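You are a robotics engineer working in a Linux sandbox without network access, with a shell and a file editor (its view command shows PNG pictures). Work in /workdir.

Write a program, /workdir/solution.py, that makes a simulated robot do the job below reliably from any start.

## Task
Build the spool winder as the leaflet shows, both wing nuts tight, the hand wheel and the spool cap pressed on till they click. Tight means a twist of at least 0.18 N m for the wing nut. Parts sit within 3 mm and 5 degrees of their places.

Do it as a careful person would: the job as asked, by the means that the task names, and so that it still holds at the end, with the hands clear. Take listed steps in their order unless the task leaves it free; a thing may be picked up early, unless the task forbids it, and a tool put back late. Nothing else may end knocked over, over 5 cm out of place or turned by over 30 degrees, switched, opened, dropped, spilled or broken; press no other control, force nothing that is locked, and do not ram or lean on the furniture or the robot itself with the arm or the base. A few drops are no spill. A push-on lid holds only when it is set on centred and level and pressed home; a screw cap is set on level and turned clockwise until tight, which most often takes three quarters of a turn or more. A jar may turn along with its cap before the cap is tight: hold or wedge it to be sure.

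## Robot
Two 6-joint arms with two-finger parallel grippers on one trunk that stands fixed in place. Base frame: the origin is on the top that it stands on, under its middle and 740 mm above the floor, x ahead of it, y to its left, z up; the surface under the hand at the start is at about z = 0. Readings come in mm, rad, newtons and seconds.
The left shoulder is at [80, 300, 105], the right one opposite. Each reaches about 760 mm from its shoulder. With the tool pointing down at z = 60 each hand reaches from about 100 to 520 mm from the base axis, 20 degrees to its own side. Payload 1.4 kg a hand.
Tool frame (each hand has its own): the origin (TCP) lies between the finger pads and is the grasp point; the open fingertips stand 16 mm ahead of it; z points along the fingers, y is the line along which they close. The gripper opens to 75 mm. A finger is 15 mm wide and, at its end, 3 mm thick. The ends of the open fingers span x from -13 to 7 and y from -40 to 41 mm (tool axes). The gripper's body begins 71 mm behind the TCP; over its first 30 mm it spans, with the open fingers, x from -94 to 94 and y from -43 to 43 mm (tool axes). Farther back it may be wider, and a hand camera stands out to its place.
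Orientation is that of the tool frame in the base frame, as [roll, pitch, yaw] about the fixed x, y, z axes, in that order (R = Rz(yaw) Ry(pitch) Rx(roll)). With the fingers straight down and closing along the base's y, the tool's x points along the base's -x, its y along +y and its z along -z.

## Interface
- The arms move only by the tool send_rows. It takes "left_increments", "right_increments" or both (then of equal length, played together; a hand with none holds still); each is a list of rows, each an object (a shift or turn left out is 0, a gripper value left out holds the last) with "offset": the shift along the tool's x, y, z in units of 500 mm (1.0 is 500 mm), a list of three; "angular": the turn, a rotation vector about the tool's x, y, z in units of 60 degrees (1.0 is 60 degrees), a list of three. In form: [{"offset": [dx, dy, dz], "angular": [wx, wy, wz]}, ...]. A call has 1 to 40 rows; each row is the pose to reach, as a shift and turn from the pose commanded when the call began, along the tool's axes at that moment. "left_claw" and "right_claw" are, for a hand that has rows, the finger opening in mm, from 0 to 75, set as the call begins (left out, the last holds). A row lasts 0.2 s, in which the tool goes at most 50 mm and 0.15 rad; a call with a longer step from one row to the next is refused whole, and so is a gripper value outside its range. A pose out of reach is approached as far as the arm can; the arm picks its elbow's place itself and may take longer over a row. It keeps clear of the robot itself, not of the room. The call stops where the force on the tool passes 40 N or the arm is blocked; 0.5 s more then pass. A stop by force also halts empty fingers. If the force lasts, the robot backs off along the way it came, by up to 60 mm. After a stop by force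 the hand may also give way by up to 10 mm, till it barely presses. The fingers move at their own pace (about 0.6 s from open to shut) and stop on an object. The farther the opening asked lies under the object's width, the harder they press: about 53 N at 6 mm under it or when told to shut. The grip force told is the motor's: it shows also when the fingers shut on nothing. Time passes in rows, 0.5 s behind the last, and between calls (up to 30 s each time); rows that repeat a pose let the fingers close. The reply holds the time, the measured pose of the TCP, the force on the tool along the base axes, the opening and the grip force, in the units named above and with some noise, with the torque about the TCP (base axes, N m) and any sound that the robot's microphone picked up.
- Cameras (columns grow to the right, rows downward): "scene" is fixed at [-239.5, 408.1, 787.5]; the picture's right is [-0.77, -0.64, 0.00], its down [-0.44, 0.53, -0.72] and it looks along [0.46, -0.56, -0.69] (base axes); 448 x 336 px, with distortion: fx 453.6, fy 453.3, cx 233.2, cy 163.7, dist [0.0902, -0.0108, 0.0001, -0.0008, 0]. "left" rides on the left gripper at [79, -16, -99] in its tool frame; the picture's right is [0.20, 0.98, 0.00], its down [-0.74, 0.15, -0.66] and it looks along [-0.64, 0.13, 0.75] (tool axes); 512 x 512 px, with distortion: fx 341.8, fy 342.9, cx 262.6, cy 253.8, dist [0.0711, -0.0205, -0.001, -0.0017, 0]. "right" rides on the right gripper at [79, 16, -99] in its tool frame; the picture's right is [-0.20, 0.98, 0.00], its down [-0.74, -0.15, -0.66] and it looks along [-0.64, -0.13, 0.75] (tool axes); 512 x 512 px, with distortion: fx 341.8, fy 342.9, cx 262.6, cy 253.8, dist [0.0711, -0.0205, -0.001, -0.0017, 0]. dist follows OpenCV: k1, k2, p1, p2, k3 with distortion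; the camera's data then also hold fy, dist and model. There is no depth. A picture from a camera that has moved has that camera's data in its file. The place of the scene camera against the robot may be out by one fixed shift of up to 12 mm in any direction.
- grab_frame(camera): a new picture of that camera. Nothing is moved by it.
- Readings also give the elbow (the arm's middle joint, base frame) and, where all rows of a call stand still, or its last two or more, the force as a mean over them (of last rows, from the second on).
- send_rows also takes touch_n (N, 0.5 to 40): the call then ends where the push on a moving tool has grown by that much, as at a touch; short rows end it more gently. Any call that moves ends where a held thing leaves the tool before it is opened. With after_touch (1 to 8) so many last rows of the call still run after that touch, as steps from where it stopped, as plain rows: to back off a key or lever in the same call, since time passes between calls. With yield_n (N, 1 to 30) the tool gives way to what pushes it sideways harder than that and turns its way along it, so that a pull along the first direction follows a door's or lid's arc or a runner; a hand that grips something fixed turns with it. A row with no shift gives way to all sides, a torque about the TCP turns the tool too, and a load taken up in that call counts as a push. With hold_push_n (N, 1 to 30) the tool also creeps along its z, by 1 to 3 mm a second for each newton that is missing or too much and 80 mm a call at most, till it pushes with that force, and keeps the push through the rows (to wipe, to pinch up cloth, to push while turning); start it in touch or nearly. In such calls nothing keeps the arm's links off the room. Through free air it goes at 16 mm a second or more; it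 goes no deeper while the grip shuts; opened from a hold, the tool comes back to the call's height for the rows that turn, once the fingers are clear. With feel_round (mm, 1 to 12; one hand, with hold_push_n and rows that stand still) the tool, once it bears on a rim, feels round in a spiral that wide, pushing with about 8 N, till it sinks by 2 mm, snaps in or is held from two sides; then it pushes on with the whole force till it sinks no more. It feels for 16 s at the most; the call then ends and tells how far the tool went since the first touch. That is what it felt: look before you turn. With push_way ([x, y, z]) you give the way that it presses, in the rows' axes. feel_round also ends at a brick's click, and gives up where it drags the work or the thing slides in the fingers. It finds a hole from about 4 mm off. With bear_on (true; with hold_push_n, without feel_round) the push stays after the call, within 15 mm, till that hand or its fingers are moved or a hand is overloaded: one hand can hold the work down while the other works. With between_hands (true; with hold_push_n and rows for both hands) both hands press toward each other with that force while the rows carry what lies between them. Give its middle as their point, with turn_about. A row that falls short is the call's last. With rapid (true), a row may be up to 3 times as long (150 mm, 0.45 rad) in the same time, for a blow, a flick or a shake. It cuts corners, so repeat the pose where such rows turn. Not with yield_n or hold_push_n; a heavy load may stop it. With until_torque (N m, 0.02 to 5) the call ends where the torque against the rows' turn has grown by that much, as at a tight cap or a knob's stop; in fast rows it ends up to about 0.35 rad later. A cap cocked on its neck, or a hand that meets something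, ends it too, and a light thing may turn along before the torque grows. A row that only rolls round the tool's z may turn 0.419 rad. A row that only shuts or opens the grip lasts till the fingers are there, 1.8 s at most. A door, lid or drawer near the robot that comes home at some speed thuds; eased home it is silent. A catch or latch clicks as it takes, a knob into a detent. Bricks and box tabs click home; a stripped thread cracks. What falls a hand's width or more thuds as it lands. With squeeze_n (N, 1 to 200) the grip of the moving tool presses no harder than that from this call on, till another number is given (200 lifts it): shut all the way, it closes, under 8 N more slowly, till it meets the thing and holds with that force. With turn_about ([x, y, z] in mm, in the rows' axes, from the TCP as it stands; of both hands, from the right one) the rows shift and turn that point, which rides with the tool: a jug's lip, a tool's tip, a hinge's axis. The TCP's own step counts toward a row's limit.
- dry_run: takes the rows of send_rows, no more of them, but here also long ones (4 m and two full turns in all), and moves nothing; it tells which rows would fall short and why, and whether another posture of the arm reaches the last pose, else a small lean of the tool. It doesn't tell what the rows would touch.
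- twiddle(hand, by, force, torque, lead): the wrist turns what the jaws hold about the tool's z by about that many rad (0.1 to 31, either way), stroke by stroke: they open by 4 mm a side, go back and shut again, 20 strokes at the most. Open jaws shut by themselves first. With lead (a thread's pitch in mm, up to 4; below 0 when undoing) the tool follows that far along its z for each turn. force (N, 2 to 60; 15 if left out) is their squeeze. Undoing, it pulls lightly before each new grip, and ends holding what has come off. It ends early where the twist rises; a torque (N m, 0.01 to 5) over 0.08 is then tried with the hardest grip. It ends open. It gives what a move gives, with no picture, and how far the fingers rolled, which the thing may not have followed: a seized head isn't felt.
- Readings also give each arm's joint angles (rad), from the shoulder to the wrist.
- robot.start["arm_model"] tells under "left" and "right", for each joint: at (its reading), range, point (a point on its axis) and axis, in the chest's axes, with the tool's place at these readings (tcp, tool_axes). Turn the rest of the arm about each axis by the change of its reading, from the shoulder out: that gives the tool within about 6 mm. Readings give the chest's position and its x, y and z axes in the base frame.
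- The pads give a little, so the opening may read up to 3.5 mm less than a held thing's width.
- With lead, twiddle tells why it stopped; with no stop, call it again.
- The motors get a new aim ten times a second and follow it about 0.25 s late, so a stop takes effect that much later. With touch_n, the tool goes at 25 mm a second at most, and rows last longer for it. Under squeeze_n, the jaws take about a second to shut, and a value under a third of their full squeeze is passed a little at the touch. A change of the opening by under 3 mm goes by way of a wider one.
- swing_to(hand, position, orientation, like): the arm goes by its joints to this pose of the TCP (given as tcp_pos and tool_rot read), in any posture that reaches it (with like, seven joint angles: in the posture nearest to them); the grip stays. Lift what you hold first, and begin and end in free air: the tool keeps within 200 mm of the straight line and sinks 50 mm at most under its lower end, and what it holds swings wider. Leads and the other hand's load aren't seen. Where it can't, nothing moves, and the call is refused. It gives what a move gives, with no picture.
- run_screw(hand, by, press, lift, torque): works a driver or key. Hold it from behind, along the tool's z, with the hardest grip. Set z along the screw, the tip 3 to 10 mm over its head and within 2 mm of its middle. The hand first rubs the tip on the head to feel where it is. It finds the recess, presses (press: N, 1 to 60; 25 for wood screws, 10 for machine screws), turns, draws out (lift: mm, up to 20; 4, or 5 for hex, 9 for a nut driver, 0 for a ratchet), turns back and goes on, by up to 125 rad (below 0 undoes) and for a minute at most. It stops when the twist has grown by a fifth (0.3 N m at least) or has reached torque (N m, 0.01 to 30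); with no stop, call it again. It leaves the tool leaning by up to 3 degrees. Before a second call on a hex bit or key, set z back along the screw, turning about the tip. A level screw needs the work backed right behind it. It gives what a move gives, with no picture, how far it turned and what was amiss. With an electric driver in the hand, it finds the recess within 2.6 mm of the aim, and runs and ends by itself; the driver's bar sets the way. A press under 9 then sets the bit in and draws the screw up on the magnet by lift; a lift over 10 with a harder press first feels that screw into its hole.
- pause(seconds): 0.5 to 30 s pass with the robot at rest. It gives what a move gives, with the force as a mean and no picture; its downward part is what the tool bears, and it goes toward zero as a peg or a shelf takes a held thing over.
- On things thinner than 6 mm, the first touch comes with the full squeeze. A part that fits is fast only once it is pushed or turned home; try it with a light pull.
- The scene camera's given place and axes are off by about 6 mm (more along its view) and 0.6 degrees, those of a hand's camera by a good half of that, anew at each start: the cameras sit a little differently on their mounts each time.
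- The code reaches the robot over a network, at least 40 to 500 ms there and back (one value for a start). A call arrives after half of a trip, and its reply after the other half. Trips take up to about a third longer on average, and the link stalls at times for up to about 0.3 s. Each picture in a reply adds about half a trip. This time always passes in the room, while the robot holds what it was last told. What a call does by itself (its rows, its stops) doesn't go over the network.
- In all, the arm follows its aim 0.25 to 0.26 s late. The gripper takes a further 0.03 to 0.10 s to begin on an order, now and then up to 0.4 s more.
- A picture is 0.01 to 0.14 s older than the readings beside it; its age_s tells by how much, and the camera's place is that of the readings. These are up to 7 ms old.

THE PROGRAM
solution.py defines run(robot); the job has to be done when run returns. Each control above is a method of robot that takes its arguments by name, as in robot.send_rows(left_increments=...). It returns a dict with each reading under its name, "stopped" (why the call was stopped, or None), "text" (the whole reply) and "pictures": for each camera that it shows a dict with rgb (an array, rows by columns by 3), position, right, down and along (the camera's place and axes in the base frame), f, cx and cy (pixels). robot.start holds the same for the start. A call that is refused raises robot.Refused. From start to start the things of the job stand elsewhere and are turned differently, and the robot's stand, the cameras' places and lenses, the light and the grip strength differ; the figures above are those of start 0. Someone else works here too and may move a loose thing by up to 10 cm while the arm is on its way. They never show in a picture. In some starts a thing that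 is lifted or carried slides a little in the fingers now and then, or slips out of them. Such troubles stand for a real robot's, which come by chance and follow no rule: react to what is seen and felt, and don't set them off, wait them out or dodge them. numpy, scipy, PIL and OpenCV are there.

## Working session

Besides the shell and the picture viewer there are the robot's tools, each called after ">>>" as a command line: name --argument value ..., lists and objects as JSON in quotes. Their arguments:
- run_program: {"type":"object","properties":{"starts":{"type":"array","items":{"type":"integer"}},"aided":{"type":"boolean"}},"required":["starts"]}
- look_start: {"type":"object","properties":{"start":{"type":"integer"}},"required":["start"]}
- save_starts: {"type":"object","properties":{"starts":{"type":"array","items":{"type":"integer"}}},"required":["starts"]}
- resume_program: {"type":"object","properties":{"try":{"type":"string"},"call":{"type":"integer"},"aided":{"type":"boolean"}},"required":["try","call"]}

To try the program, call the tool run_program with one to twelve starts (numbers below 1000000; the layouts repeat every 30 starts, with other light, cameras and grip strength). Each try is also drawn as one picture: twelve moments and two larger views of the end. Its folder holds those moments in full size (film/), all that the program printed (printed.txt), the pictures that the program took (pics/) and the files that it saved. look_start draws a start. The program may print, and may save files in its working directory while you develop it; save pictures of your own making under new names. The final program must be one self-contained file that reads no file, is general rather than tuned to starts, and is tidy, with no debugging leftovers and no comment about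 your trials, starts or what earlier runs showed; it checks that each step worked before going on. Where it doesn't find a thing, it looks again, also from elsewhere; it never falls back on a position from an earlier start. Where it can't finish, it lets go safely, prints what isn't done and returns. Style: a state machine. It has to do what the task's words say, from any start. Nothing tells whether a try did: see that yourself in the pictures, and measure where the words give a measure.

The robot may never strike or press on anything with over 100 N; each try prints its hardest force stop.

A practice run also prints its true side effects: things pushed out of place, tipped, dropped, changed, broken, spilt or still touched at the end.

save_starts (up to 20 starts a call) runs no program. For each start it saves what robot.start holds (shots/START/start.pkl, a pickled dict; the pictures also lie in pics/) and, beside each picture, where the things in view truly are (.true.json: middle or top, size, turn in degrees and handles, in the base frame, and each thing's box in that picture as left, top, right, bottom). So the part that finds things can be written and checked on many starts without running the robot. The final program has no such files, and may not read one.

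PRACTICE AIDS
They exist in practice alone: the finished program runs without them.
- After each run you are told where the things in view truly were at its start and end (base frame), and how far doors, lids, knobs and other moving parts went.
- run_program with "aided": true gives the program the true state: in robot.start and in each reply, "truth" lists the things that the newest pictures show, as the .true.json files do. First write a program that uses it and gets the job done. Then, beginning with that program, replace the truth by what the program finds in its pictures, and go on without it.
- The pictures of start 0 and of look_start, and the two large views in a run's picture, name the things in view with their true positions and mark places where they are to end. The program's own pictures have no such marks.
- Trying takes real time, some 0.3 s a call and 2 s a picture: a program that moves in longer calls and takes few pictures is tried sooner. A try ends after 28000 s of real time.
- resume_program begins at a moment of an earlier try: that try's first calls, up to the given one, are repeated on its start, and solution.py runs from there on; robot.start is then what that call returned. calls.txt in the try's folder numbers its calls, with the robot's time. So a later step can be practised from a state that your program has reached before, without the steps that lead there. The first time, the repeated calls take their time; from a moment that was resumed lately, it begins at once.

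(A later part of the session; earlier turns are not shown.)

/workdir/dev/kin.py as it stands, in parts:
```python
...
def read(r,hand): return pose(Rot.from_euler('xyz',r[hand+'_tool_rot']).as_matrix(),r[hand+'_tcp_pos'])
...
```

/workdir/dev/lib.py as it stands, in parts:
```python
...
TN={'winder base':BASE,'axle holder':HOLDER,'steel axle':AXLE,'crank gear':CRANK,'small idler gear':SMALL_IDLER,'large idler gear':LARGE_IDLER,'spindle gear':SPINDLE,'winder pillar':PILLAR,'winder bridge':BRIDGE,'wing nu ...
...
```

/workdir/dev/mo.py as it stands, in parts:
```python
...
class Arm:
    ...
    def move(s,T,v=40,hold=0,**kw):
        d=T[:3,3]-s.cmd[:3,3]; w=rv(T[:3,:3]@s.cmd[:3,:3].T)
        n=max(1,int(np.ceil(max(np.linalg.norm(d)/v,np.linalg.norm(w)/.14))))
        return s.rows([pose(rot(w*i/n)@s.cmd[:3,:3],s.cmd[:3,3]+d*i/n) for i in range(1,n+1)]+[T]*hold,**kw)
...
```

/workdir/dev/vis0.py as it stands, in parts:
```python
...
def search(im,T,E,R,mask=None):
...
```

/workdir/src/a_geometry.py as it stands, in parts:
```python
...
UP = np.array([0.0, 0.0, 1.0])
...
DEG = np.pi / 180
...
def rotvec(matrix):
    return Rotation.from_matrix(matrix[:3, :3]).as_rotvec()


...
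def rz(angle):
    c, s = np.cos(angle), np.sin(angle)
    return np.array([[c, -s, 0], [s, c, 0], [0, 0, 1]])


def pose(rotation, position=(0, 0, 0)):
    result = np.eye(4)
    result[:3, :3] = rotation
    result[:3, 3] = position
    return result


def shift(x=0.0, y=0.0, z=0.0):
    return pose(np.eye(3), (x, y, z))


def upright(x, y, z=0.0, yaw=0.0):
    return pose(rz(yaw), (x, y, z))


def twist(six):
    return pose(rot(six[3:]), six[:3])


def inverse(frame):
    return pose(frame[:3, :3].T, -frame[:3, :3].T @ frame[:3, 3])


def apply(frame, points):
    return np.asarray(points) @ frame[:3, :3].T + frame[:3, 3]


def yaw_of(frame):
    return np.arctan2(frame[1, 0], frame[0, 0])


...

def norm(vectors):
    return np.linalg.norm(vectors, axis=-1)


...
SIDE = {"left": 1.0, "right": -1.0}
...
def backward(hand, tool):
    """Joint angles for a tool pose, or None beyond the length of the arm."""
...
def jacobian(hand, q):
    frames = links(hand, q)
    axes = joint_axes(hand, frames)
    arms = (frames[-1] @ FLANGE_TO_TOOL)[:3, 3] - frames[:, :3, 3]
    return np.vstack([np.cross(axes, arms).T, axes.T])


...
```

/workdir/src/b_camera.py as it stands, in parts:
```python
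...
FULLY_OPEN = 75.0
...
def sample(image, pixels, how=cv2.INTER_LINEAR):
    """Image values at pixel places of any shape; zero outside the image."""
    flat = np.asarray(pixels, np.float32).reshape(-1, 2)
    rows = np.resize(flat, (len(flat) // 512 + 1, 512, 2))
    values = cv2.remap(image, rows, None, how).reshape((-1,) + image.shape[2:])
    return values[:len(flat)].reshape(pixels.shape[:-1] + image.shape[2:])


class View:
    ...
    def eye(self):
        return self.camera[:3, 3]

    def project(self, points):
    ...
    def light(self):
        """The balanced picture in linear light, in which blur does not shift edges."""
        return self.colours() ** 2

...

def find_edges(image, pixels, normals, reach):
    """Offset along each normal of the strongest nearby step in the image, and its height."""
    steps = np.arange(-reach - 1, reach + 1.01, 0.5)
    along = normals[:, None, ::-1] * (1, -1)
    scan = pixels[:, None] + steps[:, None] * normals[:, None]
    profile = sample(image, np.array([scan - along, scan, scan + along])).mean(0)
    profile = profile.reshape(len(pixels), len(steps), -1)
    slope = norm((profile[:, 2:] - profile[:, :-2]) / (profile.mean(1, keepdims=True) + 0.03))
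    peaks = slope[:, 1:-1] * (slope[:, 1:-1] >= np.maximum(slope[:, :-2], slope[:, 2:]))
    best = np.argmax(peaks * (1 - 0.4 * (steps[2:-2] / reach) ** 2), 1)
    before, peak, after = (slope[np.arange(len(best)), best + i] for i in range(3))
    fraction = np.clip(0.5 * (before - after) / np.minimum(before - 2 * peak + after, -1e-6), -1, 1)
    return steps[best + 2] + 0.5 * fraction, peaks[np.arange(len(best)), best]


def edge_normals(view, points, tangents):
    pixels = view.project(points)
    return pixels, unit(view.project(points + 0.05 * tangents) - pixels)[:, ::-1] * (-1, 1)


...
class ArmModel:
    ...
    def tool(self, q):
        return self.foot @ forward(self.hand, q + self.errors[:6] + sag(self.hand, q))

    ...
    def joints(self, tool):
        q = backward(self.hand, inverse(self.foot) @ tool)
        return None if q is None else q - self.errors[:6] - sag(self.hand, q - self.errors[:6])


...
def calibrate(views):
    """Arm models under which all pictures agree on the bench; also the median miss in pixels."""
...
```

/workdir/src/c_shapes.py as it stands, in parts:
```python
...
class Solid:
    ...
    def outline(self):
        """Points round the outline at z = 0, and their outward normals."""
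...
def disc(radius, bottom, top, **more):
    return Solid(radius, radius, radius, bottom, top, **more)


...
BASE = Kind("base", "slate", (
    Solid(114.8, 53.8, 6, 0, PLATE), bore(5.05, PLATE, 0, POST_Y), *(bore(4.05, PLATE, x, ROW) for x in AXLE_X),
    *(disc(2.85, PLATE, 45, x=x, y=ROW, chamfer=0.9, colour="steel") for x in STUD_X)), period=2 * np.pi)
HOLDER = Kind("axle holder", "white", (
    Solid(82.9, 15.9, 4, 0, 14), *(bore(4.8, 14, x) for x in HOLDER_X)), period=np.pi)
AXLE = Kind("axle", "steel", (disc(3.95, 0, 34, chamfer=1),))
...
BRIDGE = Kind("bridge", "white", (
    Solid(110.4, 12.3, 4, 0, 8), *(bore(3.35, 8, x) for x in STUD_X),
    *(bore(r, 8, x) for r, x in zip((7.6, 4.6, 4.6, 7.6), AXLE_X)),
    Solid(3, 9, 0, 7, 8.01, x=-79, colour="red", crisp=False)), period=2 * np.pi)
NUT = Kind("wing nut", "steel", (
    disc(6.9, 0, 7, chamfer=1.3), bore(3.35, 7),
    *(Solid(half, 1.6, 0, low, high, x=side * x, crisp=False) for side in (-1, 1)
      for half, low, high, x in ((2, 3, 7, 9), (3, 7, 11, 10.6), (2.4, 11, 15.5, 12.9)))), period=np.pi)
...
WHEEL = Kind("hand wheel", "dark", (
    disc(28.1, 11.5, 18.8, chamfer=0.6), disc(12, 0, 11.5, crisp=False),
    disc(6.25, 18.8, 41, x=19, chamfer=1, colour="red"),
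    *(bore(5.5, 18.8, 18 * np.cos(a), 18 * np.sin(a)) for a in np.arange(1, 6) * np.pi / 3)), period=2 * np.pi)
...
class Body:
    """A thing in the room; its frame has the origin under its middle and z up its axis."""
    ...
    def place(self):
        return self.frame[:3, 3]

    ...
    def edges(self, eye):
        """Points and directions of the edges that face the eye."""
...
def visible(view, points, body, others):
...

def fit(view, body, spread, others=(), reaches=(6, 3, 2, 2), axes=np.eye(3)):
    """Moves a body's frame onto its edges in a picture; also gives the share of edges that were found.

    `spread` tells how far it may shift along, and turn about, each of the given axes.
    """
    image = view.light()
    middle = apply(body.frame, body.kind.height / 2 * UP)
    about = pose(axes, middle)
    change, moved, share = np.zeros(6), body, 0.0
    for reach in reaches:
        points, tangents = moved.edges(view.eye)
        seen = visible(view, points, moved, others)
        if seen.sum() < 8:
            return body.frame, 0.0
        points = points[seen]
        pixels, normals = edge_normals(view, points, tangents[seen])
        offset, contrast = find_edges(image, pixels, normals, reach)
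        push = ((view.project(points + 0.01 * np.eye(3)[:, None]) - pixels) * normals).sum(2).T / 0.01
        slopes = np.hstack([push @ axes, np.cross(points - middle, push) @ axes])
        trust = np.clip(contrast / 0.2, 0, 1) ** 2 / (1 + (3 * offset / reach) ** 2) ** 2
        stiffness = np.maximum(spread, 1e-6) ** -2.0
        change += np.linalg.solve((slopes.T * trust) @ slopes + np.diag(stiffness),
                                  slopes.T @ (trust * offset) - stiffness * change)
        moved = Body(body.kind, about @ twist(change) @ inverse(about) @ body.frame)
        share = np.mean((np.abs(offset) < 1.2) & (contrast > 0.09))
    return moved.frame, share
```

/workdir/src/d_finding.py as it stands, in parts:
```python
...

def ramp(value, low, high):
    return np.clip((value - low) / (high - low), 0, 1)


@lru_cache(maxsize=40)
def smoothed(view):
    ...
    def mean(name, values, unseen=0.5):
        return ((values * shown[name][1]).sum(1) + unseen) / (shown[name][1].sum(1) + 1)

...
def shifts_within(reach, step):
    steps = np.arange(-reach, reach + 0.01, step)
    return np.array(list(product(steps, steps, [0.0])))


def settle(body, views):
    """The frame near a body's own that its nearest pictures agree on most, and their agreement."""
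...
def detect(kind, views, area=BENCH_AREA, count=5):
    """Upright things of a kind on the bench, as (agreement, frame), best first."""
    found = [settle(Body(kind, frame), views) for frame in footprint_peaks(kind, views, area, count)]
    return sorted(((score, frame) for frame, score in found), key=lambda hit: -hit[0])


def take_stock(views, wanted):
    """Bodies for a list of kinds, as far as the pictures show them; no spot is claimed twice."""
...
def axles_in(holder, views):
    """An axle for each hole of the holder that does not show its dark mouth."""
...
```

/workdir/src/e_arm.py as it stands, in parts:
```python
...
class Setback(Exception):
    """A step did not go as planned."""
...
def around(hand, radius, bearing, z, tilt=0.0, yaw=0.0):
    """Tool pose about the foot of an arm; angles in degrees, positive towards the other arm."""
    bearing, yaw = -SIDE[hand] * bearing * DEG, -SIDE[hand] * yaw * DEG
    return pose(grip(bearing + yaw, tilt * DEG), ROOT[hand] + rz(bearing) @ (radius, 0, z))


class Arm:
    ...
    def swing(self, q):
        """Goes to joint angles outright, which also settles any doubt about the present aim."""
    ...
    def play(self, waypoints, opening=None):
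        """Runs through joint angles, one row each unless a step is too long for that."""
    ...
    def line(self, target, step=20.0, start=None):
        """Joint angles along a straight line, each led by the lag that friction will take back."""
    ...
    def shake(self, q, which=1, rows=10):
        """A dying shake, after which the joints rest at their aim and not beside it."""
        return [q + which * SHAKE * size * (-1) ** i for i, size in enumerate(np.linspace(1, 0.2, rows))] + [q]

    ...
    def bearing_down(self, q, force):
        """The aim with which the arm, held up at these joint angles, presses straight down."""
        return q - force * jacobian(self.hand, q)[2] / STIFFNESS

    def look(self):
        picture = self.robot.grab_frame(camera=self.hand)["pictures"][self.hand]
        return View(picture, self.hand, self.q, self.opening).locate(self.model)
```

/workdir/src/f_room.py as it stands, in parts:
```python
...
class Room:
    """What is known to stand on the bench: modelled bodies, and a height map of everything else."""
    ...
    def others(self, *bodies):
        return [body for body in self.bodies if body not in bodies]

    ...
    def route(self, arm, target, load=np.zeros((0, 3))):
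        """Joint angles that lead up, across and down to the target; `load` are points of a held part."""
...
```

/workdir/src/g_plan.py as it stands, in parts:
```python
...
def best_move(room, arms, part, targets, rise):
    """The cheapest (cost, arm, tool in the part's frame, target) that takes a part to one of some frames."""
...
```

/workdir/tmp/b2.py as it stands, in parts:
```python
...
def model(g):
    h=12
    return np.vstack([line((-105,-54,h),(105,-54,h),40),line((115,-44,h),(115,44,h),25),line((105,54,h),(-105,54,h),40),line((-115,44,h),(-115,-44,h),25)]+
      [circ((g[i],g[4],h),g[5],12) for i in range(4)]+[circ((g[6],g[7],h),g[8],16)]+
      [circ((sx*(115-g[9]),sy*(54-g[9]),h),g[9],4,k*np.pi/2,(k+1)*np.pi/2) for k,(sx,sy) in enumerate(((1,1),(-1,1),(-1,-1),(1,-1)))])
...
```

View /workdir/tmp/a0.png

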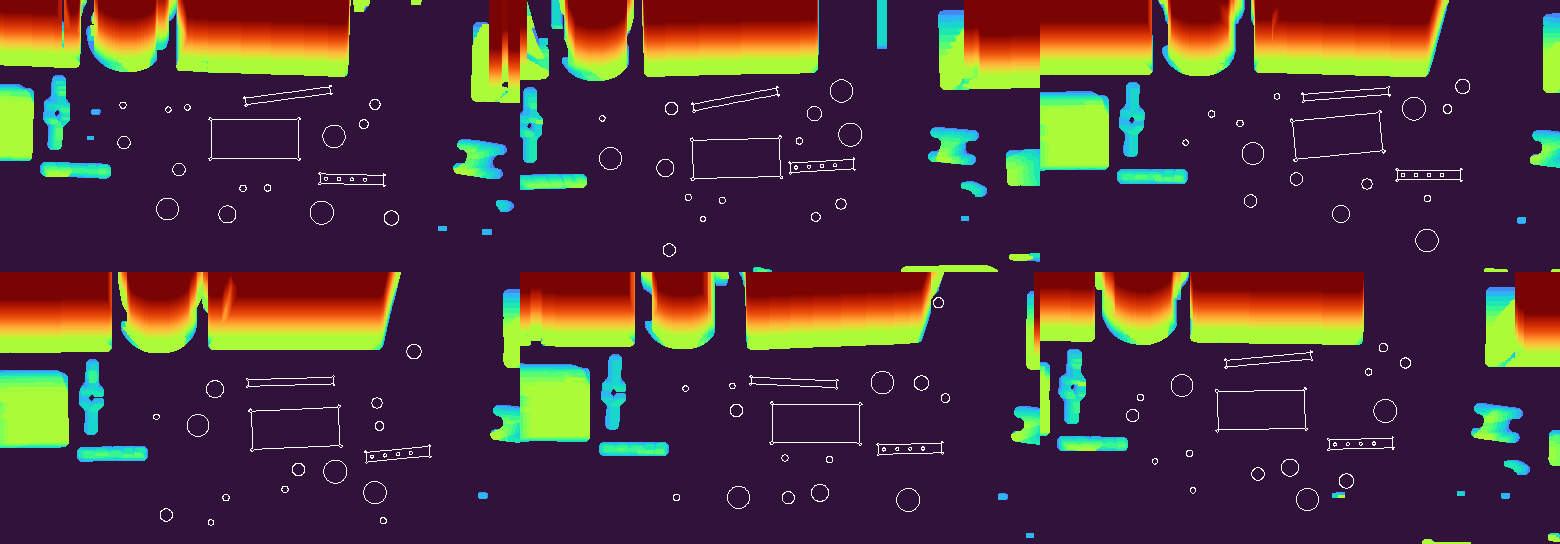

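```bash
cd /workdir && python3 - <<'E'
s=open('src/b_camera.py').read()
a=s.index('def find_edges');b=s.index('def edge_normals')
s=s[:a]+'''def edge_profiles(image, pixels, normals, reach):
    """Contrast along each normal, at every half pixel from just beyond -reach to just beyond reach."""
    along = normals[:, None, ::-1] * (1, -1)
    scan = pixels[:, None] + np.arange(-reach - 1, reach + 1.01, 0.5)[:, None] * normals[:, None]
    profile = sample(image, np.array([scan - along, scan, scan + along])).mean(0)
    return norm((profile[:, 2:] - profile[:, :-2]) / (profile.mean(1, keepdims=True) + 0.03))


def find_edges(image, pixels, normals, reach):
    """Offset along each normal of the strongest nearby step in the image, and its contrast."""
    slope = edge_profiles(image, pixels, normals, reach)
    steps = np.arange(-reach, reach + 0.01, 0.5)
    peaks = slope[:, 1:-1] * (slope[:, 1:-1] >= np.maximum(slope[:, :-2], slope[:, 2:]))
    best = np.argmax(peaks * (1 - 0.4 * (steps / reach) ** 2), 1)
    before, peak, after = (slope[np.arange(len(best)), best + i] for i in range(3))
    fraction = np.clip(0.5 * (before - after) / np.minimum(before - 2 * peak + after, -1e-6), -1, 1)
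    return steps[best] + 0.5 * fraction, peaks[np.arange(len(best)), best]


'''+s[b:]
open('src/b_camera.py','w').write(s)
s=open('src/c_shapes.py').read()
a=s.index('def fit(')
s=s[:a]+'''def fit(view, body, spread, others=(), axes=np.eye(3), search=np.zeros((1, 3))):
    """Moves a body's frame onto its edges in a picture; also gives the share of edges that were found.

    It first takes the best of the shifts in `search`; `spread` tells how far it may then
    shift along, and turn about, each of the given axes.
    """
    image = view.light()
    middle = apply(body.frame, min(body.kind.height / 2, 15) * UP)
    about = pose(axes, middle)
    stiffness = np.maximum(spread, 1e-6) ** -2.0
    start, change, moved, share = np.zeros(6), np.zeros(6), body, 0.0
    for reach in (0, 3, 2, 2):
        points, tangents = moved.edges(view.eye)
        seen = visible(view, points, moved, others)
        if seen.sum() < 8:
            return body.frame, 0.0
        points = points[seen]
        pixels, normals = edge_normals(view, points, tangents[seen])
        push = ((view.project(points + 0.01 * np.eye(3)[:, None]) - pixels) * normals).sum(2).T / 0.01
        slopes = np.hstack([push @ axes, np.cross(points - middle, push) @ axes])
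        if reach:
            offset, contrast = find_edges(image, pixels, normals, reach)
            trust = ramp(contrast, 0, 0.2) ** 2 / (1 + (2 * offset / reach) ** 2) ** 2
            change += np.linalg.solve((slopes.T * trust) @ slopes + np.diag(stiffness),
                                      slopes.T @ (trust * offset) - stiffness * change)
            share = np.mean((np.abs(offset) < 1.0) & (contrast > 0.08))
        else:
            offsets = search @ slopes[:, :3].T
            far = np.ceil(np.abs(offsets).max()) + 1
            profiles = np.tanh(edge_profiles(image, pixels, normals, far) / 0.4)
            support = profiles[np.arange(len(points)), np.round(2 * (offsets + far) + 1).astype(int)].mean(1)
            start[:3] = search[np.argmax(support * (1 - 0.01 * norm(search)))]
        moved = Body(body.kind, about @ twist(start + change) @ inverse(about) @ body.frame)
    return moved.frame, share


def joined(whole, kind, seat):
    """The kind that results when a part is added at a seat; what can turn is taken as a blurred disc."""
    solids = []
    for solid in kind.solids:
        if kind is not BRIDGE and not solid.corner:
            solid = disc(norm(solid.outline()[0]).max(), solid.bottom, solid.top, crisp=False)
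        x, y, z = apply(seat, (solid.x, solid.y, 0))
        solids.append(replace(solid, x=x, y=y, bottom=solid.bottom + z, top=solid.top + z,
                              colour=solid.colour or kind.colour))
    return replace(whole, solids=whole.solids + tuple(solids))


'''
open('src/c_shapes.py','w').write(s)
s=open('src/d_finding.py').read()
s=s.replace('''def ramp(value, low, high):
    return np.clip((value - low) / (high - low), 0, 1)


''','')
open('src/d_finding.py','w').write(s)
s=open('src/a_geometry.py').read()
s=s.replace('''def norm(''','''def ramp(value, low, high):
    return np.clip((value - low) / (high - low), 0, 1)


def norm(''')
open('src/a_geometry.py','w').write(s)
E
cat > src/h_job.py <<'E'
# ---------------------------------------------------------------- the job

# Radius, bearing, height, tilt and yaw of the poses from which each arm looks over the bench.
SURVEY = [(390, -45, 175, 15, 0), (390, -15, 175, 15, 0), (390, 15, 175, 15, 0), (390, 45, 175, 15, 0),
          (290, 60, 155, 0, 20), (280, 35, 160, -12, 85), (290, 20, 155, 0, 10), (280, 0, 160, -12, -85),
          (290, -20, 155, 0, -10), (290, -60, 155, 0, 0), (165, -70, 155, 0, 0), (165, -25, 155, 0, 0),
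          (165, 25, 155, 0, 0), (165, 70, 155, 0, 0), (230, 30, 240, 22, 0)]
PARKED = (220, -45, 150)
GAP = 2.5


class Builder:
    def __init__(self, robot):
        self.arms = [Arm(robot, hand) for hand in SIDE]
        self.todo = list(LEAFLET)
        self.arm = None

    @property
    def step(self):
        return self.todo[0]

    def survey(self):
        views = []
        for arm in self.arms:
            for spot in SURVEY:
                arm.swing(backward(arm.hand, around(arm.hand, *spot)))
                views.append(arm.look())
            arm.swing(backward(arm.hand, around(arm.hand, *PARKED)))
        models, miss = calibrate(views)
        for arm in self.arms:
            arm.model = models[arm.hand]
        bodies = take_stock(views, [BASE, HOLDER] + [step.kind for step in LEAFLET if step.kind is not AXLE])
        bodies += axles_in(next(body for body in bodies if body.kind is HOLDER), views)
        self.room = Room(views, bodies)
        return self.begin

    def begin(self):
        self.base = next(body for body in self.room.bodies if body.kind.name == BASE.name)
        self.holder = next(body for body in self.room.bodies if body.kind is HOLDER)
        return self.choose

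    def choose(self):
        step = self.step
        seats = [self.base.frame @ upright(step.x, step.y, step.z, turn) for turn in step.turns]
        moves = [(*best_move(self.room, self.arms, part, seats, step.mouth - step.z + 15), part)
                 for part in self.room.bodies if part.kind is step.kind]
        cost, arm, self.grasp, seat, self.part = min(moves, key=lambda move: move[0])
        if arm is None:
            raise Setback("no way")
        if self.arm not in (None, arm):
            self.arm.play(self.room.route(self.arm, around(self.arm.hand, *PARKED)))
        self.arm, self.turn = arm, yaw_of(inverse(self.base.frame) @ seat)
        trace('==', step.kind.name, arm.hand, self.part.place, 'cost', round(cost, 1), 'tilt', round(np.degrees(np.arcsin(-self.grasp[2, 0]))), 'turn', round(self.turn / DEG))  # DEV
        return self.approach

    def approach(self):
        arm, part, hold = self.arm, self.part, HOLDS[self.part.kind]
        above = shift(z=max(40, part.kind.height - hold.low + 10)) @ part.frame @ self.grasp
        arm.play(self.room.route(arm, above) + arm.shake(arm.joints(above), rows=4), hold.wide)
        view = arm.look()
        sought = self.holder if part.kind is AXLE else part
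        if sought.kind in (NUT, WHEEL):
            sought.frame, _ = settle(sought, [view])
        frame, share = fit(view, sought, (3, 3, 0, 0, 0, 0.05 * (sought.kind.period > 2)), self.room.others(sought), search=shifts_within(4, 0.5))
        trace('seen', frame[:3, 3] - sought.place, round(share, 2)); keep(view, 'approach', Body(sought.kind, frame))  # DEV
        if share < 0.4:
            arm.go(shift(z=50) @ arm.tool, opening=FULLY_OPEN)
            view = arm.look()
            hits = detect(sought.kind, [view], sought.place[:2] + np.array([[-150], [150]]))
            trace('redetect', [(round(s, 2), f[:2, 3]) for s, f in hits]); keep(view, 'search')  # DEV
            if not hits or hits[0][0] < 0.45:
                raise Setback("lost")
            frame = hits[0][1]
        change = frame @ inverse(sought.frame)
        for body in self.room.bodies:
            if body is sought or (sought is self.holder and body.kind is AXLE):
                body.frame = change @ body.frame
        return self.pick if share >= 0.4 else self.choose

    def pick(self):
        arm, part = self.arm, self.part
        arm.go(part.frame @ self.grasp, 12)
        trace('at grasp', arm.tool[:3, 3] - (part.frame @ self.grasp)[:3, 3])  # DEV
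        arm.play([arm.aim] * 4, 0)
        trace('closed', arm.opening, arm.reply[arm.hand + '_gripper_force'], arm.tool[:3, 3] - (part.frame @ self.grasp)[:3, 3])  # DEV
        keep(arm.look(), 'closed', part)  # DEV
        if abs(arm.opening - HOLDS[part.kind].width) > 5:
            raise Setback("missed")
        held = inverse(arm.tool) @ part.frame
        held[1, 3] = 0
        self.grasp = inverse(held)
        self.room.bodies.remove(part)
        return self.carry

    def over_seat(self, level):
        return self.base.frame @ upright(self.step.x, self.step.y, level, self.turn) @ self.grasp

    def carry(self):
        arm = self.arm
        load = apply(inverse(self.grasp), np.vstack([s.outline()[0][::4] + s.bottom * UP for s in self.part.kind.solids]))
        arm.play(arm.line(shift(z=15) @ arm.tool, 5))
        above = self.over_seat(self.step.mouth + 14)
        arm.play(self.room.route(arm, above, load) + arm.shake(arm.joints(above), rows=6))
        return self.align

    def measure(self, tag):
        view, part = self.arm.look(), self.part
        part.frame = view.tool @ inverse(self.grasp)
        old, oldb = part.frame, self.base.frame  # DEV
        level = np.array([np.cross(view.tool[:3, 1], UP), view.tool[:3, 1], UP]).T
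        part.frame, share = fit(view, part, (1, 0.4, 0.4, 0.003, 0.006, 0.05 * (part.kind in (BRIDGE, WHEEL))), axes=rz(yaw_of(level)))
        self.grasp = inverse(part.frame) @ view.tool
        self.base.frame, found = fit(view, self.base, (2, 2, 0.4, 0.001, 0.001, 0.004), [part] + self.room.others(self.base, part), search=shifts_within(3, 0.5))
        D = inverse(view.tool) @ part.frame @ inverse(old) @ view.tool  # DEV
        trace(tag, 'in hand', D[:3, 3], rotvec(D) / DEG, round(share, 2), 'base', self.base.place - oldb[:3, 3], round(self.base.place[2], 2), round(found, 2), 'off', apply(inverse(self.base.frame), part.place) - (self.step.x, self.step.y, self.step.z)); keep(view, tag, part, self.base)  # DEV

    def landing(self):
        """Where the part would meet the level of the mouth if only the shoulder sank, less where it should."""
        arm, step = self.arm, self.step
        bottom = (arm.tool @ inverse(self.grasp))[:3, 3]
        rates = jacobian(arm.hand, arm.q + arm.model.errors[:6])
        rates = rates[:3] + np.cross(rates[3:].T, bottom - arm.tool[:3, 3]).T
        miss = bottom - apply(self.base.frame, (step.x, step.y, step.mouth - 0.5))
        return miss - rates[:, 1] * miss[2] / rates[2, 1], miss[2] - 0.5, rates

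    def align(self):
        arm, step = self.arm, self.step
        self.measure('high')
        _, _, rates = self.landing()
        arm.go(shift(*rates[:, 1] * GAP / rates[2, 1]) @ self.over_seat(step.mouth), 6)
        for attempt in range(6):
            self.measure('hover')
            miss, gap, rates = self.landing()
            trace('   miss', miss, 'gap', round(gap, 2))  # DEV
            if norm(miss) < 0.3 + 0.06 * attempt:
                break
            q = np.where(WRIST, arm.q, arm.aim)
            q[3:5] -= np.linalg.solve(rates[:2, 3:5], miss[:2])
            arm.play(arm.shake(q, WRIST * (1, 1, 1, 1, 1, 0)))
        return self.insert

    def height(self):
        return apply(inverse(self.base.frame), (self.arm.tool @ inverse(self.grasp))[:3, 3])[2]

    def insert(self):
        arm, step = self.arm, self.step
        miss, gap, rates = self.landing()
        sunk = arm.aim.copy()
        sunk[1] = arm.q[1] + FRICTION_LAG[1] - (gap + 4) / rates[2, 1]
        arm.play(np.linspace(arm.aim, sunk, 8)[2:])
        trace('landed', round(self.height() - step.mouth, 2), arm.reply[arm.hand + '_force'])  # DEV
        for attempt in range(3):
            goal = self.over_seat(step.z - 1)
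            path = arm.line(goal, 2)
            arm.play([q + 0.4 * SHAKE * (-1) ** i for i, q in enumerate(path)] + arm.shake(arm.bearing_down(arm.joints(goal), 3), rows=6))
            trace('sunk', round(self.height() - step.z, 2), arm.reply[arm.hand + '_force'])  # DEV
            if self.height() < step.z + 1.5:
                break
        self.measure('seated')
        return self.release

    def release(self):
        arm, step = self.arm, self.step
        arm.play(arm.shake(arm.q, rows=4))
        arm.play([arm.aim] * 2, HOLDS[step.kind].loose)
        arm.play(arm.line(shift(z=35) @ arm.tool, 8))
        self.base.kind = joined(self.base.kind, step.kind, upright(step.x, step.y, step.z, self.turn))
        self.base.frame = upright(*self.base.place[:2], 0, yaw_of(self.base.frame))
        keep(arm.look(), 'after', Body(step.kind, self.base.frame @ upright(step.x, step.y, step.z, self.turn)))  # DEV
        self.todo.pop(0)
        return self.choose if self.todo else None


def run(robot):
    builder = Builder(robot)
    state = builder.survey
    while state:
        state = state()
E
cat > dev/harness.py <<'E'
"""dev wrapper: logs, checkpoints, resume, cached surveys"""
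import sys,os,pickle,traceback,time,copy,io,glob
sys.path.insert(0,'/workdir/dev')
import lib
from lib import *
cv2.setNumThreads(1)
KINDS={k.name:k for k in vars(lib).values() if isinstance(k,Kind)}
def fixkind(k): return KINDS[k.name] if k.name!='base' or len(k.solids)==len(BASE.solids) else k
class Proxy:
    def __init__(s,r): s.r=r;s.n=0;s.start=r.start;s.Refused=r.Refused;s.t=0
    def __getattr__(s,k):
        f=getattr(s.r,k)
        def g(**kw):
            s.n+=1;o=f(**kw);s.t=o.get('t',s.t)
            extra=[l for l in o['text'].split('\n') if l and not l.startswith(('t:','left','right','chest'))] if k not in('grab_frame','dry_run') else []
            if extra or o['stopped']: lib.trace('  !!',k,o['stopped'],extra)
            return o
        return g
def dump(b):
    d=dict(b.__dict__);d['todo']=len(b.todo);d['arm']=b.arm and b.arm.hand;d['arms']=[{k:v for k,v in a.__dict__.items() if k not in('robot','reply')} for a in b.arms]
    return {k:(('state',v.__name__) if hasattr(v,'__self__') else v) for k,v in d.items()}
def restore(b,d):
    d=dict(d)
    for a,s in zip(b.arms,d.pop('arms')): a.__dict__.update(s)
    b.__dict__.update({k:(getattr(b,v[1]) if isinstance(v,tuple) and v and isinstance(v[0],str) and v[0]=='state' else v) for k,v in d.items()});b.todo=list(LEAFLET[len(LEAFLET)-d['todo']:]);b.arm=next((a for a in b.arms if a.hand==d['arm']),None)
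    for x in b.room.bodies+[v for v in d.values() if isinstance(v,Body)]: x.kind=fixkind(x.kind)
def start_no(): return int(os.getcwd().split('start')[-1].split('_')[0])
def main(robot,cached=False,until=0,hook=None):
    out=open('out.txt','w',buffering=1);R=Proxy(robot);os.makedirs('k',exist_ok=True);cnt=[0]
    lib.trace=lambda *a:print('%4d %5.0f'%(R.n,R.t),*a,file=out)
    def keep(view,tag,*bodies):
        v=copy.copy(view);v.rgb=cv2.imencode('.png',view.rgb)[1];v.clear=cv2.imencode('.png',view.clear)[1]
        pickle.dump((v,tag,len(LEAFLET)-len(b.todo),[Body(x.kind,x.frame) for x in bodies],R.n),open('k/%03d.pkl'%cnt[0],'wb'));cnt[0]+=1
    lib.keep=keep
    b=lib.Builder(R);state=b.survey;st=start_no()
    if robot.start['t']>1:
        c=[(abs(float(f.split('_t')[-1][:-4])-robot.start['t']),-os.path.getmtime(f),f) for f in glob.glob(f'/workdir/runs/*_start{st}/cp_*.pkl')+glob.glob(f'/workdir/runs/*_start{st}_*/cp_*.pkl')]
        f=min(c)[2];name,R.n,d=pickle.load(open(f,'rb'));restore(b,d);state=getattr(b,name);lib.trace('resumed',f,min(c)[0])
    elif cached:
        M=pickle.load(open('/workdir/tmp/models.pkl','rb'))[st];b.room=pickle.load(open(f'/workdir/tmp/R{st}.pkl','rb'))
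        for x in b.room.bodies: x.kind=fixkind(x.kind)
        for a in b.arms: a.model=M[a.hand];a.swing(backward(a.hand,around(a.hand,*PARKED)))
        state=b.begin
    try:
        while state and len(b.todo)>until-(until==0):
            if state.__name__ in('choose','align','insert','tighten','wind','recover'): pickle.dump((state.__name__,R.n,dump(b)),open('cp_%02d_%s_c%d_t%.1f.pkl'%(len(LEAFLET)-len(b.todo),state.__name__,R.n,R.t),'wb'))
            if hook: state=hook(b,state)
            if state: state=b.advance(state) if hasattr(b,'advance') else state()
    except Exception: lib.trace('CRASH',traceback.format_exc())
    lib.trace('END todo',len(b.todo),'cpu %.0f'%time.process_time());print('left',len(b.todo))
E
cat >> dev/lib.py <<'E'
def kept(run):
    o=[]
    for f in sorted(glob.glob(f'/workdir/runs/{run}/k/*.pkl')):
        v,tag,step,B,n=pickle.load(open(f,'rb'));v.rgb=cv2.imdecode(v.rgb,-1);v.clear=cv2.imdecode(v.clear,-1)
        for b in B: b.kind=next((k for k in TN.values() if k.name==b.kind.name and k is not BASE),b.kind)
        o.append((v,tag,step,B,n))
    return o
def trace(*a): pass
def keep(*a): pass
E
cat > solution.py <<'E'
import sys; sys.path.insert(0,'/workdir/dev')
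import harness
def run(robot): harness.main(robot,cached=True,until=8)
E
```

```text
(no output)
```

>>> run_program --starts '[0,1,10,11]' --aided true

```text
start 0: the program ran to its end; ended at 770 s after 405 calls; force stops 0; side effects: none; picture: runs/013_start0/film.png
truly, at the start (base frame, mm): winder base middle [348.0, -108.0, 23.0], turned -88.0 degrees; steel axle middle [255.0, -291.0, 21.0], turned -90.0 degrees; steel axle middle [255.0, -323.0, 21.0], turned -90.0 degrees; steel axle middle [255.0, -355.0, 21.0], turned -90.0 degrees; steel axle middle [255.0, -387.0, 21.0], turned -90.0 degrees; crank gear middle [166.0, 103.0, 18.0], turned 139.0 degrees; large idler gear middle [158.0, -46.0, 8.0], turned -79.0 degrees; spindle gear middle [266.0, 78.0, 33.0], turned 154.0 degrees; winder pillar middle [224.0, -83.0, 8.0], turned 45.0 degrees; winder pillar middle [422.0, 224.0, 8.0], turned -81.0 degrees; winder bridge middle [458.0, -188.0, 4.0], turned -80.0 degrees; empty sample spool middle [170.0, -282.0, 13.0], turned 92.0 degrees; guide post middle [227.0, -144.0, 32.0], turned 21.0 degrees; guide roller middle [395.0, -380.0, 7.0], turned 172.0 degrees; wing nut middle [422.0, 63.0, 8.0], turned -149.0 degrees; wing nut middle [414.0, 111.0, 8.0], turned -40.0 degrees
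truly, at the end (base frame, mm): winder base middle [348.0, -108.0, 23.0], turned -88.0 degrees; steel axle middle [360.0, -63.0, 18.0], turned -25.0 degrees; crank gear middle [369.0, -47.0, 38.0], turned 92.0 degrees; small idler gear middle [365.0, -92.0, 22.0], turned 140.0 degrees; large idler gear middle [366.0, -126.0, 22.0], turned -93.0 degrees; spindle gear middle [369.0, -157.0, 48.0], turned 112.0 degrees; winder pillar middle [362.0, -8.0, 22.0], turned 59.0 degrees; winder pillar middle [369.0, -208.0, 22.0], turned -157.0 degrees; winder bridge middle [369.0, -105.0, 55.0], turned -89.0 degrees; empty sample spool middle [170.0, -282.0, 13.0], turned 92.0 degrees; guide post middle [227.0, -144.0, 32.0], turned 21.0 degrees; guide roller middle [395.0, -380.0, 7.0], turned 172.0 degrees; wing nut middle [422.0, 63.0, 8.0], turned -149.0 degrees; wing nut middle [414.0, 111.0, 8.0], turned -40.0 degrees; hand wheel middle [362.0, -307.0, 21.0], turned -43.0 degrees; spool cap middle [444.0, -407.0, 7.0], turned -95.0 degrees
left 8

start 1: the program ran to its end; ended at 481 s after 252 calls; force stops 0; side effects: none; picture: runs/013_start1/film.png
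truly, at the start (base frame, mm): winder base middle [302.0, -26.0, 23.0], turned -90.0 degrees; crank gear middle [310.0, 288.0, 18.0], turned 152.0 degrees; small idler gear middle [431.0, 132.0, 8.0], turned 40.0 degrees; large idler gear middle [284.0, 152.0, 8.0], turned -83.0 degrees; spindle gear middle [78.0, 148.0, 33.0], turned -100.0 degrees; winder pillar middle [198.0, 11.0, 8.0], turned 8.0 degrees; winder bridge middle [449.0, -28.0, 4.0], turned -81.0 degrees; spool collar middle [408.0, -226.0, 4.0], turned -8.0 degrees; empty sample spool middle [354.0, -314.0, 13.0], turned -73.0 degrees; guide post middle [341.0, -186.0, 32.0], turned 97.0 degrees; wing nut middle [410.0, 305.0, 8.0], turned 49.0 degrees; wing nut middle [152.0, 62.0, 8.0], turned 6.0 degrees; hand wheel middle [463.0, -294.0, 21.0], turned 85.0 degrees; spool cap middle [181.0, -286.0, 7.0], turned -156.0 degrees; fluted nut middle [400.0, 390.0, 6.0], turned -90.0 degrees; fluted nut middle [335.0, 400.0, 6.0], turned -90.0 degrees
truly, at the end (base frame, mm): winder base middle [302.0, -26.0, 23.0], turned -90.0 degrees; steel axle middle [276.0, -209.0, 21.0], turned -89.0 degrees; steel axle middle [278.0, -273.0, 21.0], turned -89.0 degrees; crank gear middle [310.0, 288.0, 18.0], turned 152.0 degrees; small idler gear middle [431.0, 132.0, 8.0], turned 40.0 degrees; large idler gear middle [284.0, 152.0, 8.0], turned -83.0 degrees; spindle gear middle [78.0, 148.0, 33.0], turned -100.0 degrees; winder bridge middle [449.0, -28.0, 4.0], turned -81.0 degrees; spool collar middle [408.0, -226.0, 4.0], turned -8.0 degrees; empty sample spool middle [354.0, -314.0, 13.0], turned -73.0 degrees; guide post middle [341.0, -186.0, 32.0], turned 97.0 degrees; wing nut middle [410.0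, 305.0, 8.0], turned 49.0 degrees; hand wheel middle [463.0, -294.0, 21.0], turned 85.0 degrees; spool cap middle [181.0, -286.0, 7.0], turned -156.0 degrees; axle holder middle [277.0, -242.0, 7.0], turned -88.0 degrees; fluted nut middle [335.0, 400.0, 6.0], turned -90.0 degrees
left 17

start 10: the program ran to its end; ended at 498 s after 255 calls; force stops 0; side effects: none; picture: runs/013_start10/film.png
truly, at the start (base frame, mm): winder base middle [345.0, -13.0, 23.0], turned 87.0 degrees; steel axle middle [251.0, -248.0, 21.0], turned -90.0 degrees; crank gear middle [196.0, 72.0, 18.0], turned -72.0 degrees; small idler gear middle [212.0, -57.0, 8.0], turned -159.0 degrees; large idler gear middle [188.0, 205.0, 8.0], turned 26.0 degrees; spindle gear middle [330.0, 348.0, 33.0], turned -101.0 degrees; winder pillar middle [272.0, 180.0, 8.0], turned -76.0 degrees; winder pillar middle [344.0, 146.0, 8.0], turned -3.0 degrees; winder bridge middle [453.0, -20.0, 4.0], turned 81.0 degrees; spool collar middle [534.0, -335.0, 4.0], turned 116.0 degrees; empty sample spool middle [435.0, -231.0, 13.0], turned -98.0 degrees; guide post middle [122.0, -77.0, 32.0], turned 98.0 degrees; guide roller middle [381.0, -330.0, 7.0], turned -26.0 degrees; wing nut middle [414.0, 260.0, 8.0], turned -54.0 degrees; wing nut middle [421.0, 185.0, 8.0], turned 38.0 degrees; hand wheel middle [331.0, -246.0, 21.0], turned 125.0 degrees
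truly, at the end (base frame, mm): winder base middle [345.0, -13.0, 23.0], turned 87.0 degrees; steel axle middle [324.0, -68.0, 21.0], turned -79.0 degrees; steel axle middle [326.0, -28.0, 21.0], turned -64.0 degrees; steel axle middle [251.0, -280.0, 21.0], turned -90.0 degrees; crank gear middle [196.0, 72.0, 18.0], turned -72.0 degrees; small idler gear middle [212.0, -57.0, 8.0], turned -159.0 degrees; large idler gear middle [188.0, 205.0, 8.0], turned 26.0 degrees; spindle gear middle [330.0, 348.0, 33.0], turned -101.0 degrees; winder pillar middle [272.0, 180.0, 8.0], turned -76.0 degrees; winder pillar middle [344.0, 146.0, 8.0], turned -3.0 degrees; winder bridge middle [453.0, -20.0, 4.0], turned 81.0 degrees; empty sample spool middle [435.0, -231.0, 13.0], turned -98.0 degrees; guide post middle [122.0, -77.0, 32.0], turned 98.0 degrees; wing nut middle [414.0, 260.0, 8.0], turned -54.0 degrees; wing nut middle [421.0, 185.0, 8.0], turned 38.0 degrees; spool cap middle [137.0, -319.0, 7.0], turned -99.0 degrees
left 17

start 11: the program ran to its end; ended at 518 s after 272 calls; force stops 0; side effects: none; picture: runs/013_start11/film.png
truly, at the start (base frame, mm): winder base middle [341.0, -237.0, 23.0], turned -95.0 degrees; steel axle middle [255.0, -391.0, 21.0], turned -90.0 degrees; steel axle middle [255.0, -423.0, 21.0], turned -90.0 degrees; steel axle middle [255.0, -487.0, 21.0], turned -90.0 degrees; crank gear middle [210.0, -224.0, 18.0], turned 47.0 degrees; small idler gear middle [196.0, 50.0, 8.0], turned -86.0 degrees; large idler gear middle [210.0, -17.0, 8.0], turned -163.0 degrees; spindle gear middle [339.0, 23.0, 33.0], turned -126.0 degrees; winder pillar middle [414.0, 5.0, 8.0], turned 97.0 degrees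; winder pillar middle [249.0, -155.0, 8.0], turned -121.0 degrees; winder bridge middle [450.0, -271.0, 4.0], turned -90.0 degrees; spool collar middle [322.0, -514.0, 4.0], turned -77.0 degrees; empty sample spool middle [360.0, -433.0, 13.0], turned -58.0 degrees; guide roller middle [206.0, -533.0, 7.0], turned -78.0 degrees; wing nut middle [145.0, 105.0, 8.0], turned 178.0 degrees; wing nut middle [320.0, 112.0, 8.0], turned 68.0 degrees
truly, at the end (base frame, mm): winder base middle [341.0, -237.0, 23.0], turned -95.0 degrees; steel axle middle [358.0, -256.0, 21.0], turned -60.0 degrees; steel axle middle [361.0, -222.0, 21.0], turned -50.0 degrees; crank gear middle [364.0, -182.0, 32.0], turned 86.0 degrees; small idler gear middle [361.0, -222.0, 22.0], turned -86.0 degrees; large idler gear middle [357.0, -256.0, 22.0], turned 175.0 degrees; spindle gear middle [355.0, -290.0, 47.0], turned 176.0 degrees; winder pillar middle [367.0, -139.0, 22.0], turned -95.0 degrees; winder bridge middle [359.0, -238.0, 34.0], turned -95.0 degrees; spool collar middle [322.0, -514.0, 4.0], turned -77.0 degrees; empty sample spool middle [360.0, -433.0, 13.0], turned -58.0 degrees; guide post middle [62.0, -427.0, 32.0], turned 67.0 degrees; guide roller middle [206.0, -533.0, 7.0], turned -78.0 degrees; wing nut middle [145.0, 105.0, 8.0], turned 178.0 degrees; hand wheel middle [189.0, -357.0, 21.0], turned -81.0 degrees; terminal block middle [255.0, 299.0, 17.0], turned -90.0 degrees
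left 8
```

```bash
cd /workdir; head -c 7000 runs/013_start0/out.txt; tail -n 4 runs/013*/out.txt | cut -c1-200
```

```text
   2     3 == axle right [ 251.5 -360.     4. ] cost 1.3 tilt 10 turn -135
   4     8 seen [-0.11 -0.73 -0.  ] 0.39
   6    12 redetect [(np.float64(0.88), array([ 251.5, -360. ])), (np.float64(0.49), array([ 253., -263.])), (np.float64(0.33), array([ 248.5, -458. ])), (np.float64(0.01), array([ 354.5, -506.5])), (0.0, array([ 161.5, -392.5]))]
   6    12 == axle right [ 251.5 -360.     4. ] cost 1.3 tilt 10 turn -135
   8    16 seen [-0.21 -0.36 -0.  ] 0.33
  10    20 redetect [(np.float64(0.86), array([ 251., -361.])), (np.float64(0.46), array([ 253. , -263.5])), (np.float64(0.28), array([ 247. , -456.5])), (np.float64(0.19), array([ 397., -320.])), (np.float64(0.1), array([ 348.5, -495.5]))]
  10    20 == axle right [ 252.59 -296.02    4.  ] cost 1.3 tilt 10 turn -150
  12    25 seen [ 0.46  0.95 -0.  ] 0.44
  13    29 at grasp [ 0.44 -0.37 -0.23]
  14    30 closed 6.7 52.9 [ 0.44 -0.52 -0.3 ]
  18    37 high in hand [-0.2   0.02  0.19] [ 0.   -0.15 -0.  ] 1.0 base [-1.06  0.43  0.11] 0.11 0.7 off [ 0.63  0.43 23.12]
  20    41 hover in hand [0.39 0.14 0.04] [-0.03 -0.03  0.01] 0.62 base [ 0.22 -0.11 -0.11] 0.0 0.64 off [0.77 0.03 9.93]
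  20    41    miss [-0.05 -0.84  0.  ] gap -0.07
  22    44 hover in hand [-0.01 -0.05  0.03] [-0.02 -0.05  0.  ] 0.71 base [-0.26  0.54 -0.06] -0.06 0.65 off [ 0.31 -0.88 10.22]
  22    44    miss [-1.02 -0.41  0.  ] gap 0.22
  24    47 hover in hand [ 0.62 -0.1  -0.19] [-0.02  0.14  0.  ] 0.8 base [ 0.09  0.13 -0.01] -0.07 0.63 off [ 0.31 -0.31 10.39]
  24    47    miss [-0.48 -0.44  0.  ] gap 0.39
  26    50 hover in hand [ 0.25 -0.04 -0.17] [-0.02  0.16  0.  ] 0.79 base [ 0.18 -0.33  0.08] 0.01 0.65 off [ 0.12 -0.64 10.81]
  26    50    miss [-0.89 -0.3   0.  ] gap 0.81
  28    53 hover in hand [ 0.25  0.06 -0.15] [-0.03  0.15  0.01] 0.68 base [-0.15  0.35 -0.05] -0.04 0.64 off [ 0.54 -0.89 11.1 ]
  28    53    miss [-1.19 -0.77 -0.  ] gap 1.1
  30    56 hover in hand [-0.21 -0.04 -0.06] [-0.    0.05  0.  ] 0.54 base [-0.06 -0.22  0.07] 0.03 0.66 off [-0.24  0.82 10.67]
  30    56    miss [0.6  0.07 0.  ] gap 0.67
  32    62 landed 0.0 [-1.0, -1.1, 2.1]
  33    65 sunk 9.4 [0.0, -0.2, 8.4]
  34    68 sunk 9.52 [-0.4, 0.8, 6.8]
  35    71 sunk 9.44 [-0.8, -0.6, 7.2]
  36    71 seated in hand [-0.23  0.09 -0.01] [-0.01  0.02  0.  ] 0.56 base [-0.04 -0.49 -0.83] -0.8 0.64 off [-0.77  0.95 10.34]
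  40    76 == axle right [ 251.46 -360.05    4.  ] cost 1.3 tilt 10 turn -135
  42    82 seen [-0.99 -0.47 -0.  ] 0.39
  44    86 redetect [(np.float64(0.86), array([ 250.46, -360.05])), (np.float64(0.47), array([ 250.46, -263.05])), (np.float64(0.32), array([ 247.96, -457.55])), (np.float64(0.01), array([ 355.96, -507.55])), (0.0, array([ 158.96, -390.05]))]
  44    86 == axle right [ 250.46 -360.05    4.  ] cost 1.3 tilt 10 turn -135
  46    90 seen [ 0.02 -0.5  -0.  ] 0.4
  47    94 at grasp [-0.98  0.56 -0.7 ]
  48    96 closed 6.7 52.4 [-0.86  0.72 -0.66]
  52   103 high in hand [-0.54 -0.    0.17] [ 0.01 -0.14 -0.  ] 1.0 base [0.35 0.13 0.02] 0.02 0.58 off [-0.    0.37 22.07]
  54   106 hover in hand [0.27 0.06 0.01] [-0.01  0.02  0.  ] 0.95 base [-0.22  0.39 -0.29] -0.27 0.57 off [ 2.04 -1.07 10.82]
  54   106    miss [-1.36 -2.22  0.  ] gap 0.82
  56   110 hover in hand [-0.3  -0.03  0.13] [ 0.   -0.12 -0.  ] 0.95 base [-0.   -0.05  0.17] -0.1 0.58 off [-1.14  1.7  12.17]
  56   110    miss [1.14 0.78 0.  ] gap 2.17
  58   113 hover in hand [-0.14 -0.05  0.12] [ 0.01 -0.11 -0.  ] 0.9 base [-0.17  0.2  -0.22] -0.32 0.58 off [-0.54  1.52 12.14]
  58   113    miss [0.97 0.18 0.  ] gap 2.15
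  60   116 hover in hand [0.15 0.06 0.03] [-0.01 -0.01  0.  ] 0.76 base [ 0.34 -0.32  0.16] -0.16 0.54 off [ 0.04 -0.89 12.01]
  60   116    miss [-1.42 -0.38  0.  ] gap 2.01
  62   119 hover in hand [-0.22 -0.07  0.11] [ 0.01 -0.1  -0.  ] 0.95 base [-0.26  0.19 -0.02] -0.19 0.6 off [-0.57  1.66 11.97]
  62   119    miss [1.15 0.24 0.  ] gap 1.97
  64   122 hover in hand [-0.05 -0.01  0.08] [ 0.   -0.07 -0.  ] 0.9 base [-0.13  0.14 -0.04] -0.23 0.57 off [-0.77  1.78 11.94]
  64   122    miss [1.27 0.44 0.  ] gap 1.94
  66   127 landed -1.27 [1.0, -0.9, 1.7]
  67   130 sunk -0.59 [-1.0, -0.1, 3.1]
  68   130 seated in hand [ 0.26 -0.12 -0.01] [-0.01 -0.02  0.  ] 0.33 base [ 0.09 -0.23 -0.13] -0.36 0.6 off [-0.27  0.8  -0.49]
  72   135 == axle right [ 249.67 -393.04    4.  ] cost 1.3 tilt 10 turn -120
  74   140 seen [-0.3   0.12 -0.  ] 0.34
  76   144 redetect [(np.float64(0.86), array([ 250.49, -360.05])), (np.float64(0.32), array([ 246.99, -457.05])), (np.float64(0.3), array([ 262.49, -276.05])), (0.0, array([ 157.99, -393.05]))]
  76   144 == axle right [ 249.35 -392.53    4.  ] cost 1.3 tilt 10 turn -120
  78   148 seen [-0.07  0.41 -0.  ] 0.34
  80   151 redetect [(np.float64(0.86), array([ 250.49, -360.05])), (np.float64(0.3), array([ 244.99, -457.55])), (np.float64(0.28), array([ 391.99, -275.55])), (0.0, array([ 157.99, -392.55]))]
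  80   151 == axle right [ 249.58 -392.53    4.  ] cost 1.3 tilt 10 turn -120
  82   155 seen [-0.28 -0.22 -0.  ] 0.35
  84   159 redetect [(np.float64(0.86), array([ 250.49, -360.05])), (np.float64(0.34), array([ 247.99, -457.55])), (np.float64(0.34), array([ 263.99, -265.55])), (0.0, array([ 157.99, -392.55]))]
  84   159 == axle right [ 249.58 -392.53    4.  ] cost 1.3 tilt 10 turn -120
  86   163 seen [-0.38 -0.49 -0.  ] 0.35
  88   166 redetect [(np.float64(0.85), array([ 250.49, -360.55])), (np.float64(0.32), array([ 248.49, -457.55])), (0.0, array([ 157.99, -397.55]))]
  88   166 == axle right [ 249.58 -393.03    4.  ] cost 1.3 tilt 10 turn -120
  90   170 seen [-0.31  0.04 -0.  ] 0.35
  92   174 redetect [(np.float64(0.86), array([ 250.49, -361.05])), (np.float64(0.33), array([ 264.99, -265.05])), (np.float64(0.33), array([ 247.49, -458.05])), (np.float64(0.26), array([ 392.99, -274.05])), (0.0, array([ 157.99, -393.05]))]
  92   174 == axle right [ 249.35 -393.53    4.  ] cost 1.3 tilt 10 turn -120
  94   178 seen [-0.41  0.56 -0.  ] 0.33
  96   182 redetect [(np.float64(0.86), array([ 250.49, -360.55])), (np.float64(0.33), array([ 248.49, -458.05])), (np.float64(0.29), array([ 264.99, -265.55])), (np.float64(0.26), array([ 391.99, -273.55])), (0.0, array([ 157.99, -393.55]))]
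  96   182 == axle right [ 249.58 -393.03    4.  ] cost 1.3 tilt 10 turn -120
  98   186 seen [-0.1   0.72 -0.  ] 0.37
 100   190 redetect [(np.float64(0.85), array([ 250.49, -361.05])), (np.float64(0.33), array([ 247.49, -458.05])), (0.0, array([ 157.99, -395.55]))]
 100   190 == axle right [ 249.13 -393.52    4.  ] cost 1.3 tilt 10 turn -120
 102   193 seen [-0.51  0.66 -0.  ] 0.32
 104   197 redetect [(np.float64(0.86), array([ 250.49, -360.55])), (np.float64(0.32), array([ 247.49, -458.05])), (np.float64(0.28), array([ 391.99, -276.55])), (0.0, array([ 157.99, -393.55]))]
 104   197 == axle right [ 249.58 -393.03    4.  ] cost 1.3 tilt 10 turn -120
 106   201 seen [-0.37 -0.04 -0.  ] 0.35
 108   205 redetect [(np.float64(0.85), a==> runs/013_start0/out.txt <==
 399   760 sunk 19.66 [-1.7, -2.2, 11.6]
 400   765 sunk 19.49 [-1.5, -1.0, 11.4]
 401   765 seated in hand [ 0.02 -0.03 -0.1 ] [-0.02 -0.17 -0.07] 0.33 base [ 0.21 -1.68  0.17] 0.65 0.31 off [-4.38  3.68 19.43]
 405   770 END todo 8 cpu 61

==> runs/013_start1/out.txt <==
    raise Setback("no way")
lib.Setback: no way

 252   481 END todo 17 cpu 104

==> runs/013_start10/out.txt <==
    raise Setback("lost")
lib.Setback: lost

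 255   498 END todo 17 cpu 74

==> runs/013_start11/out.txt <==
 266   505 landed -2.94 [0.6, -0.8, 2.1]
 267   512 sunk -0.9 [1.3, -0.6, 3.1]
 268   512 seated in hand [-0.17  0.03  0.02] [-0.    0.31  0.02] 0.58 base [-0.09  0.37 -0.67] -0.27 0.53 off [-0.7  -0.36 -0.24]
 272   517 END todo 8 cpu 27
```

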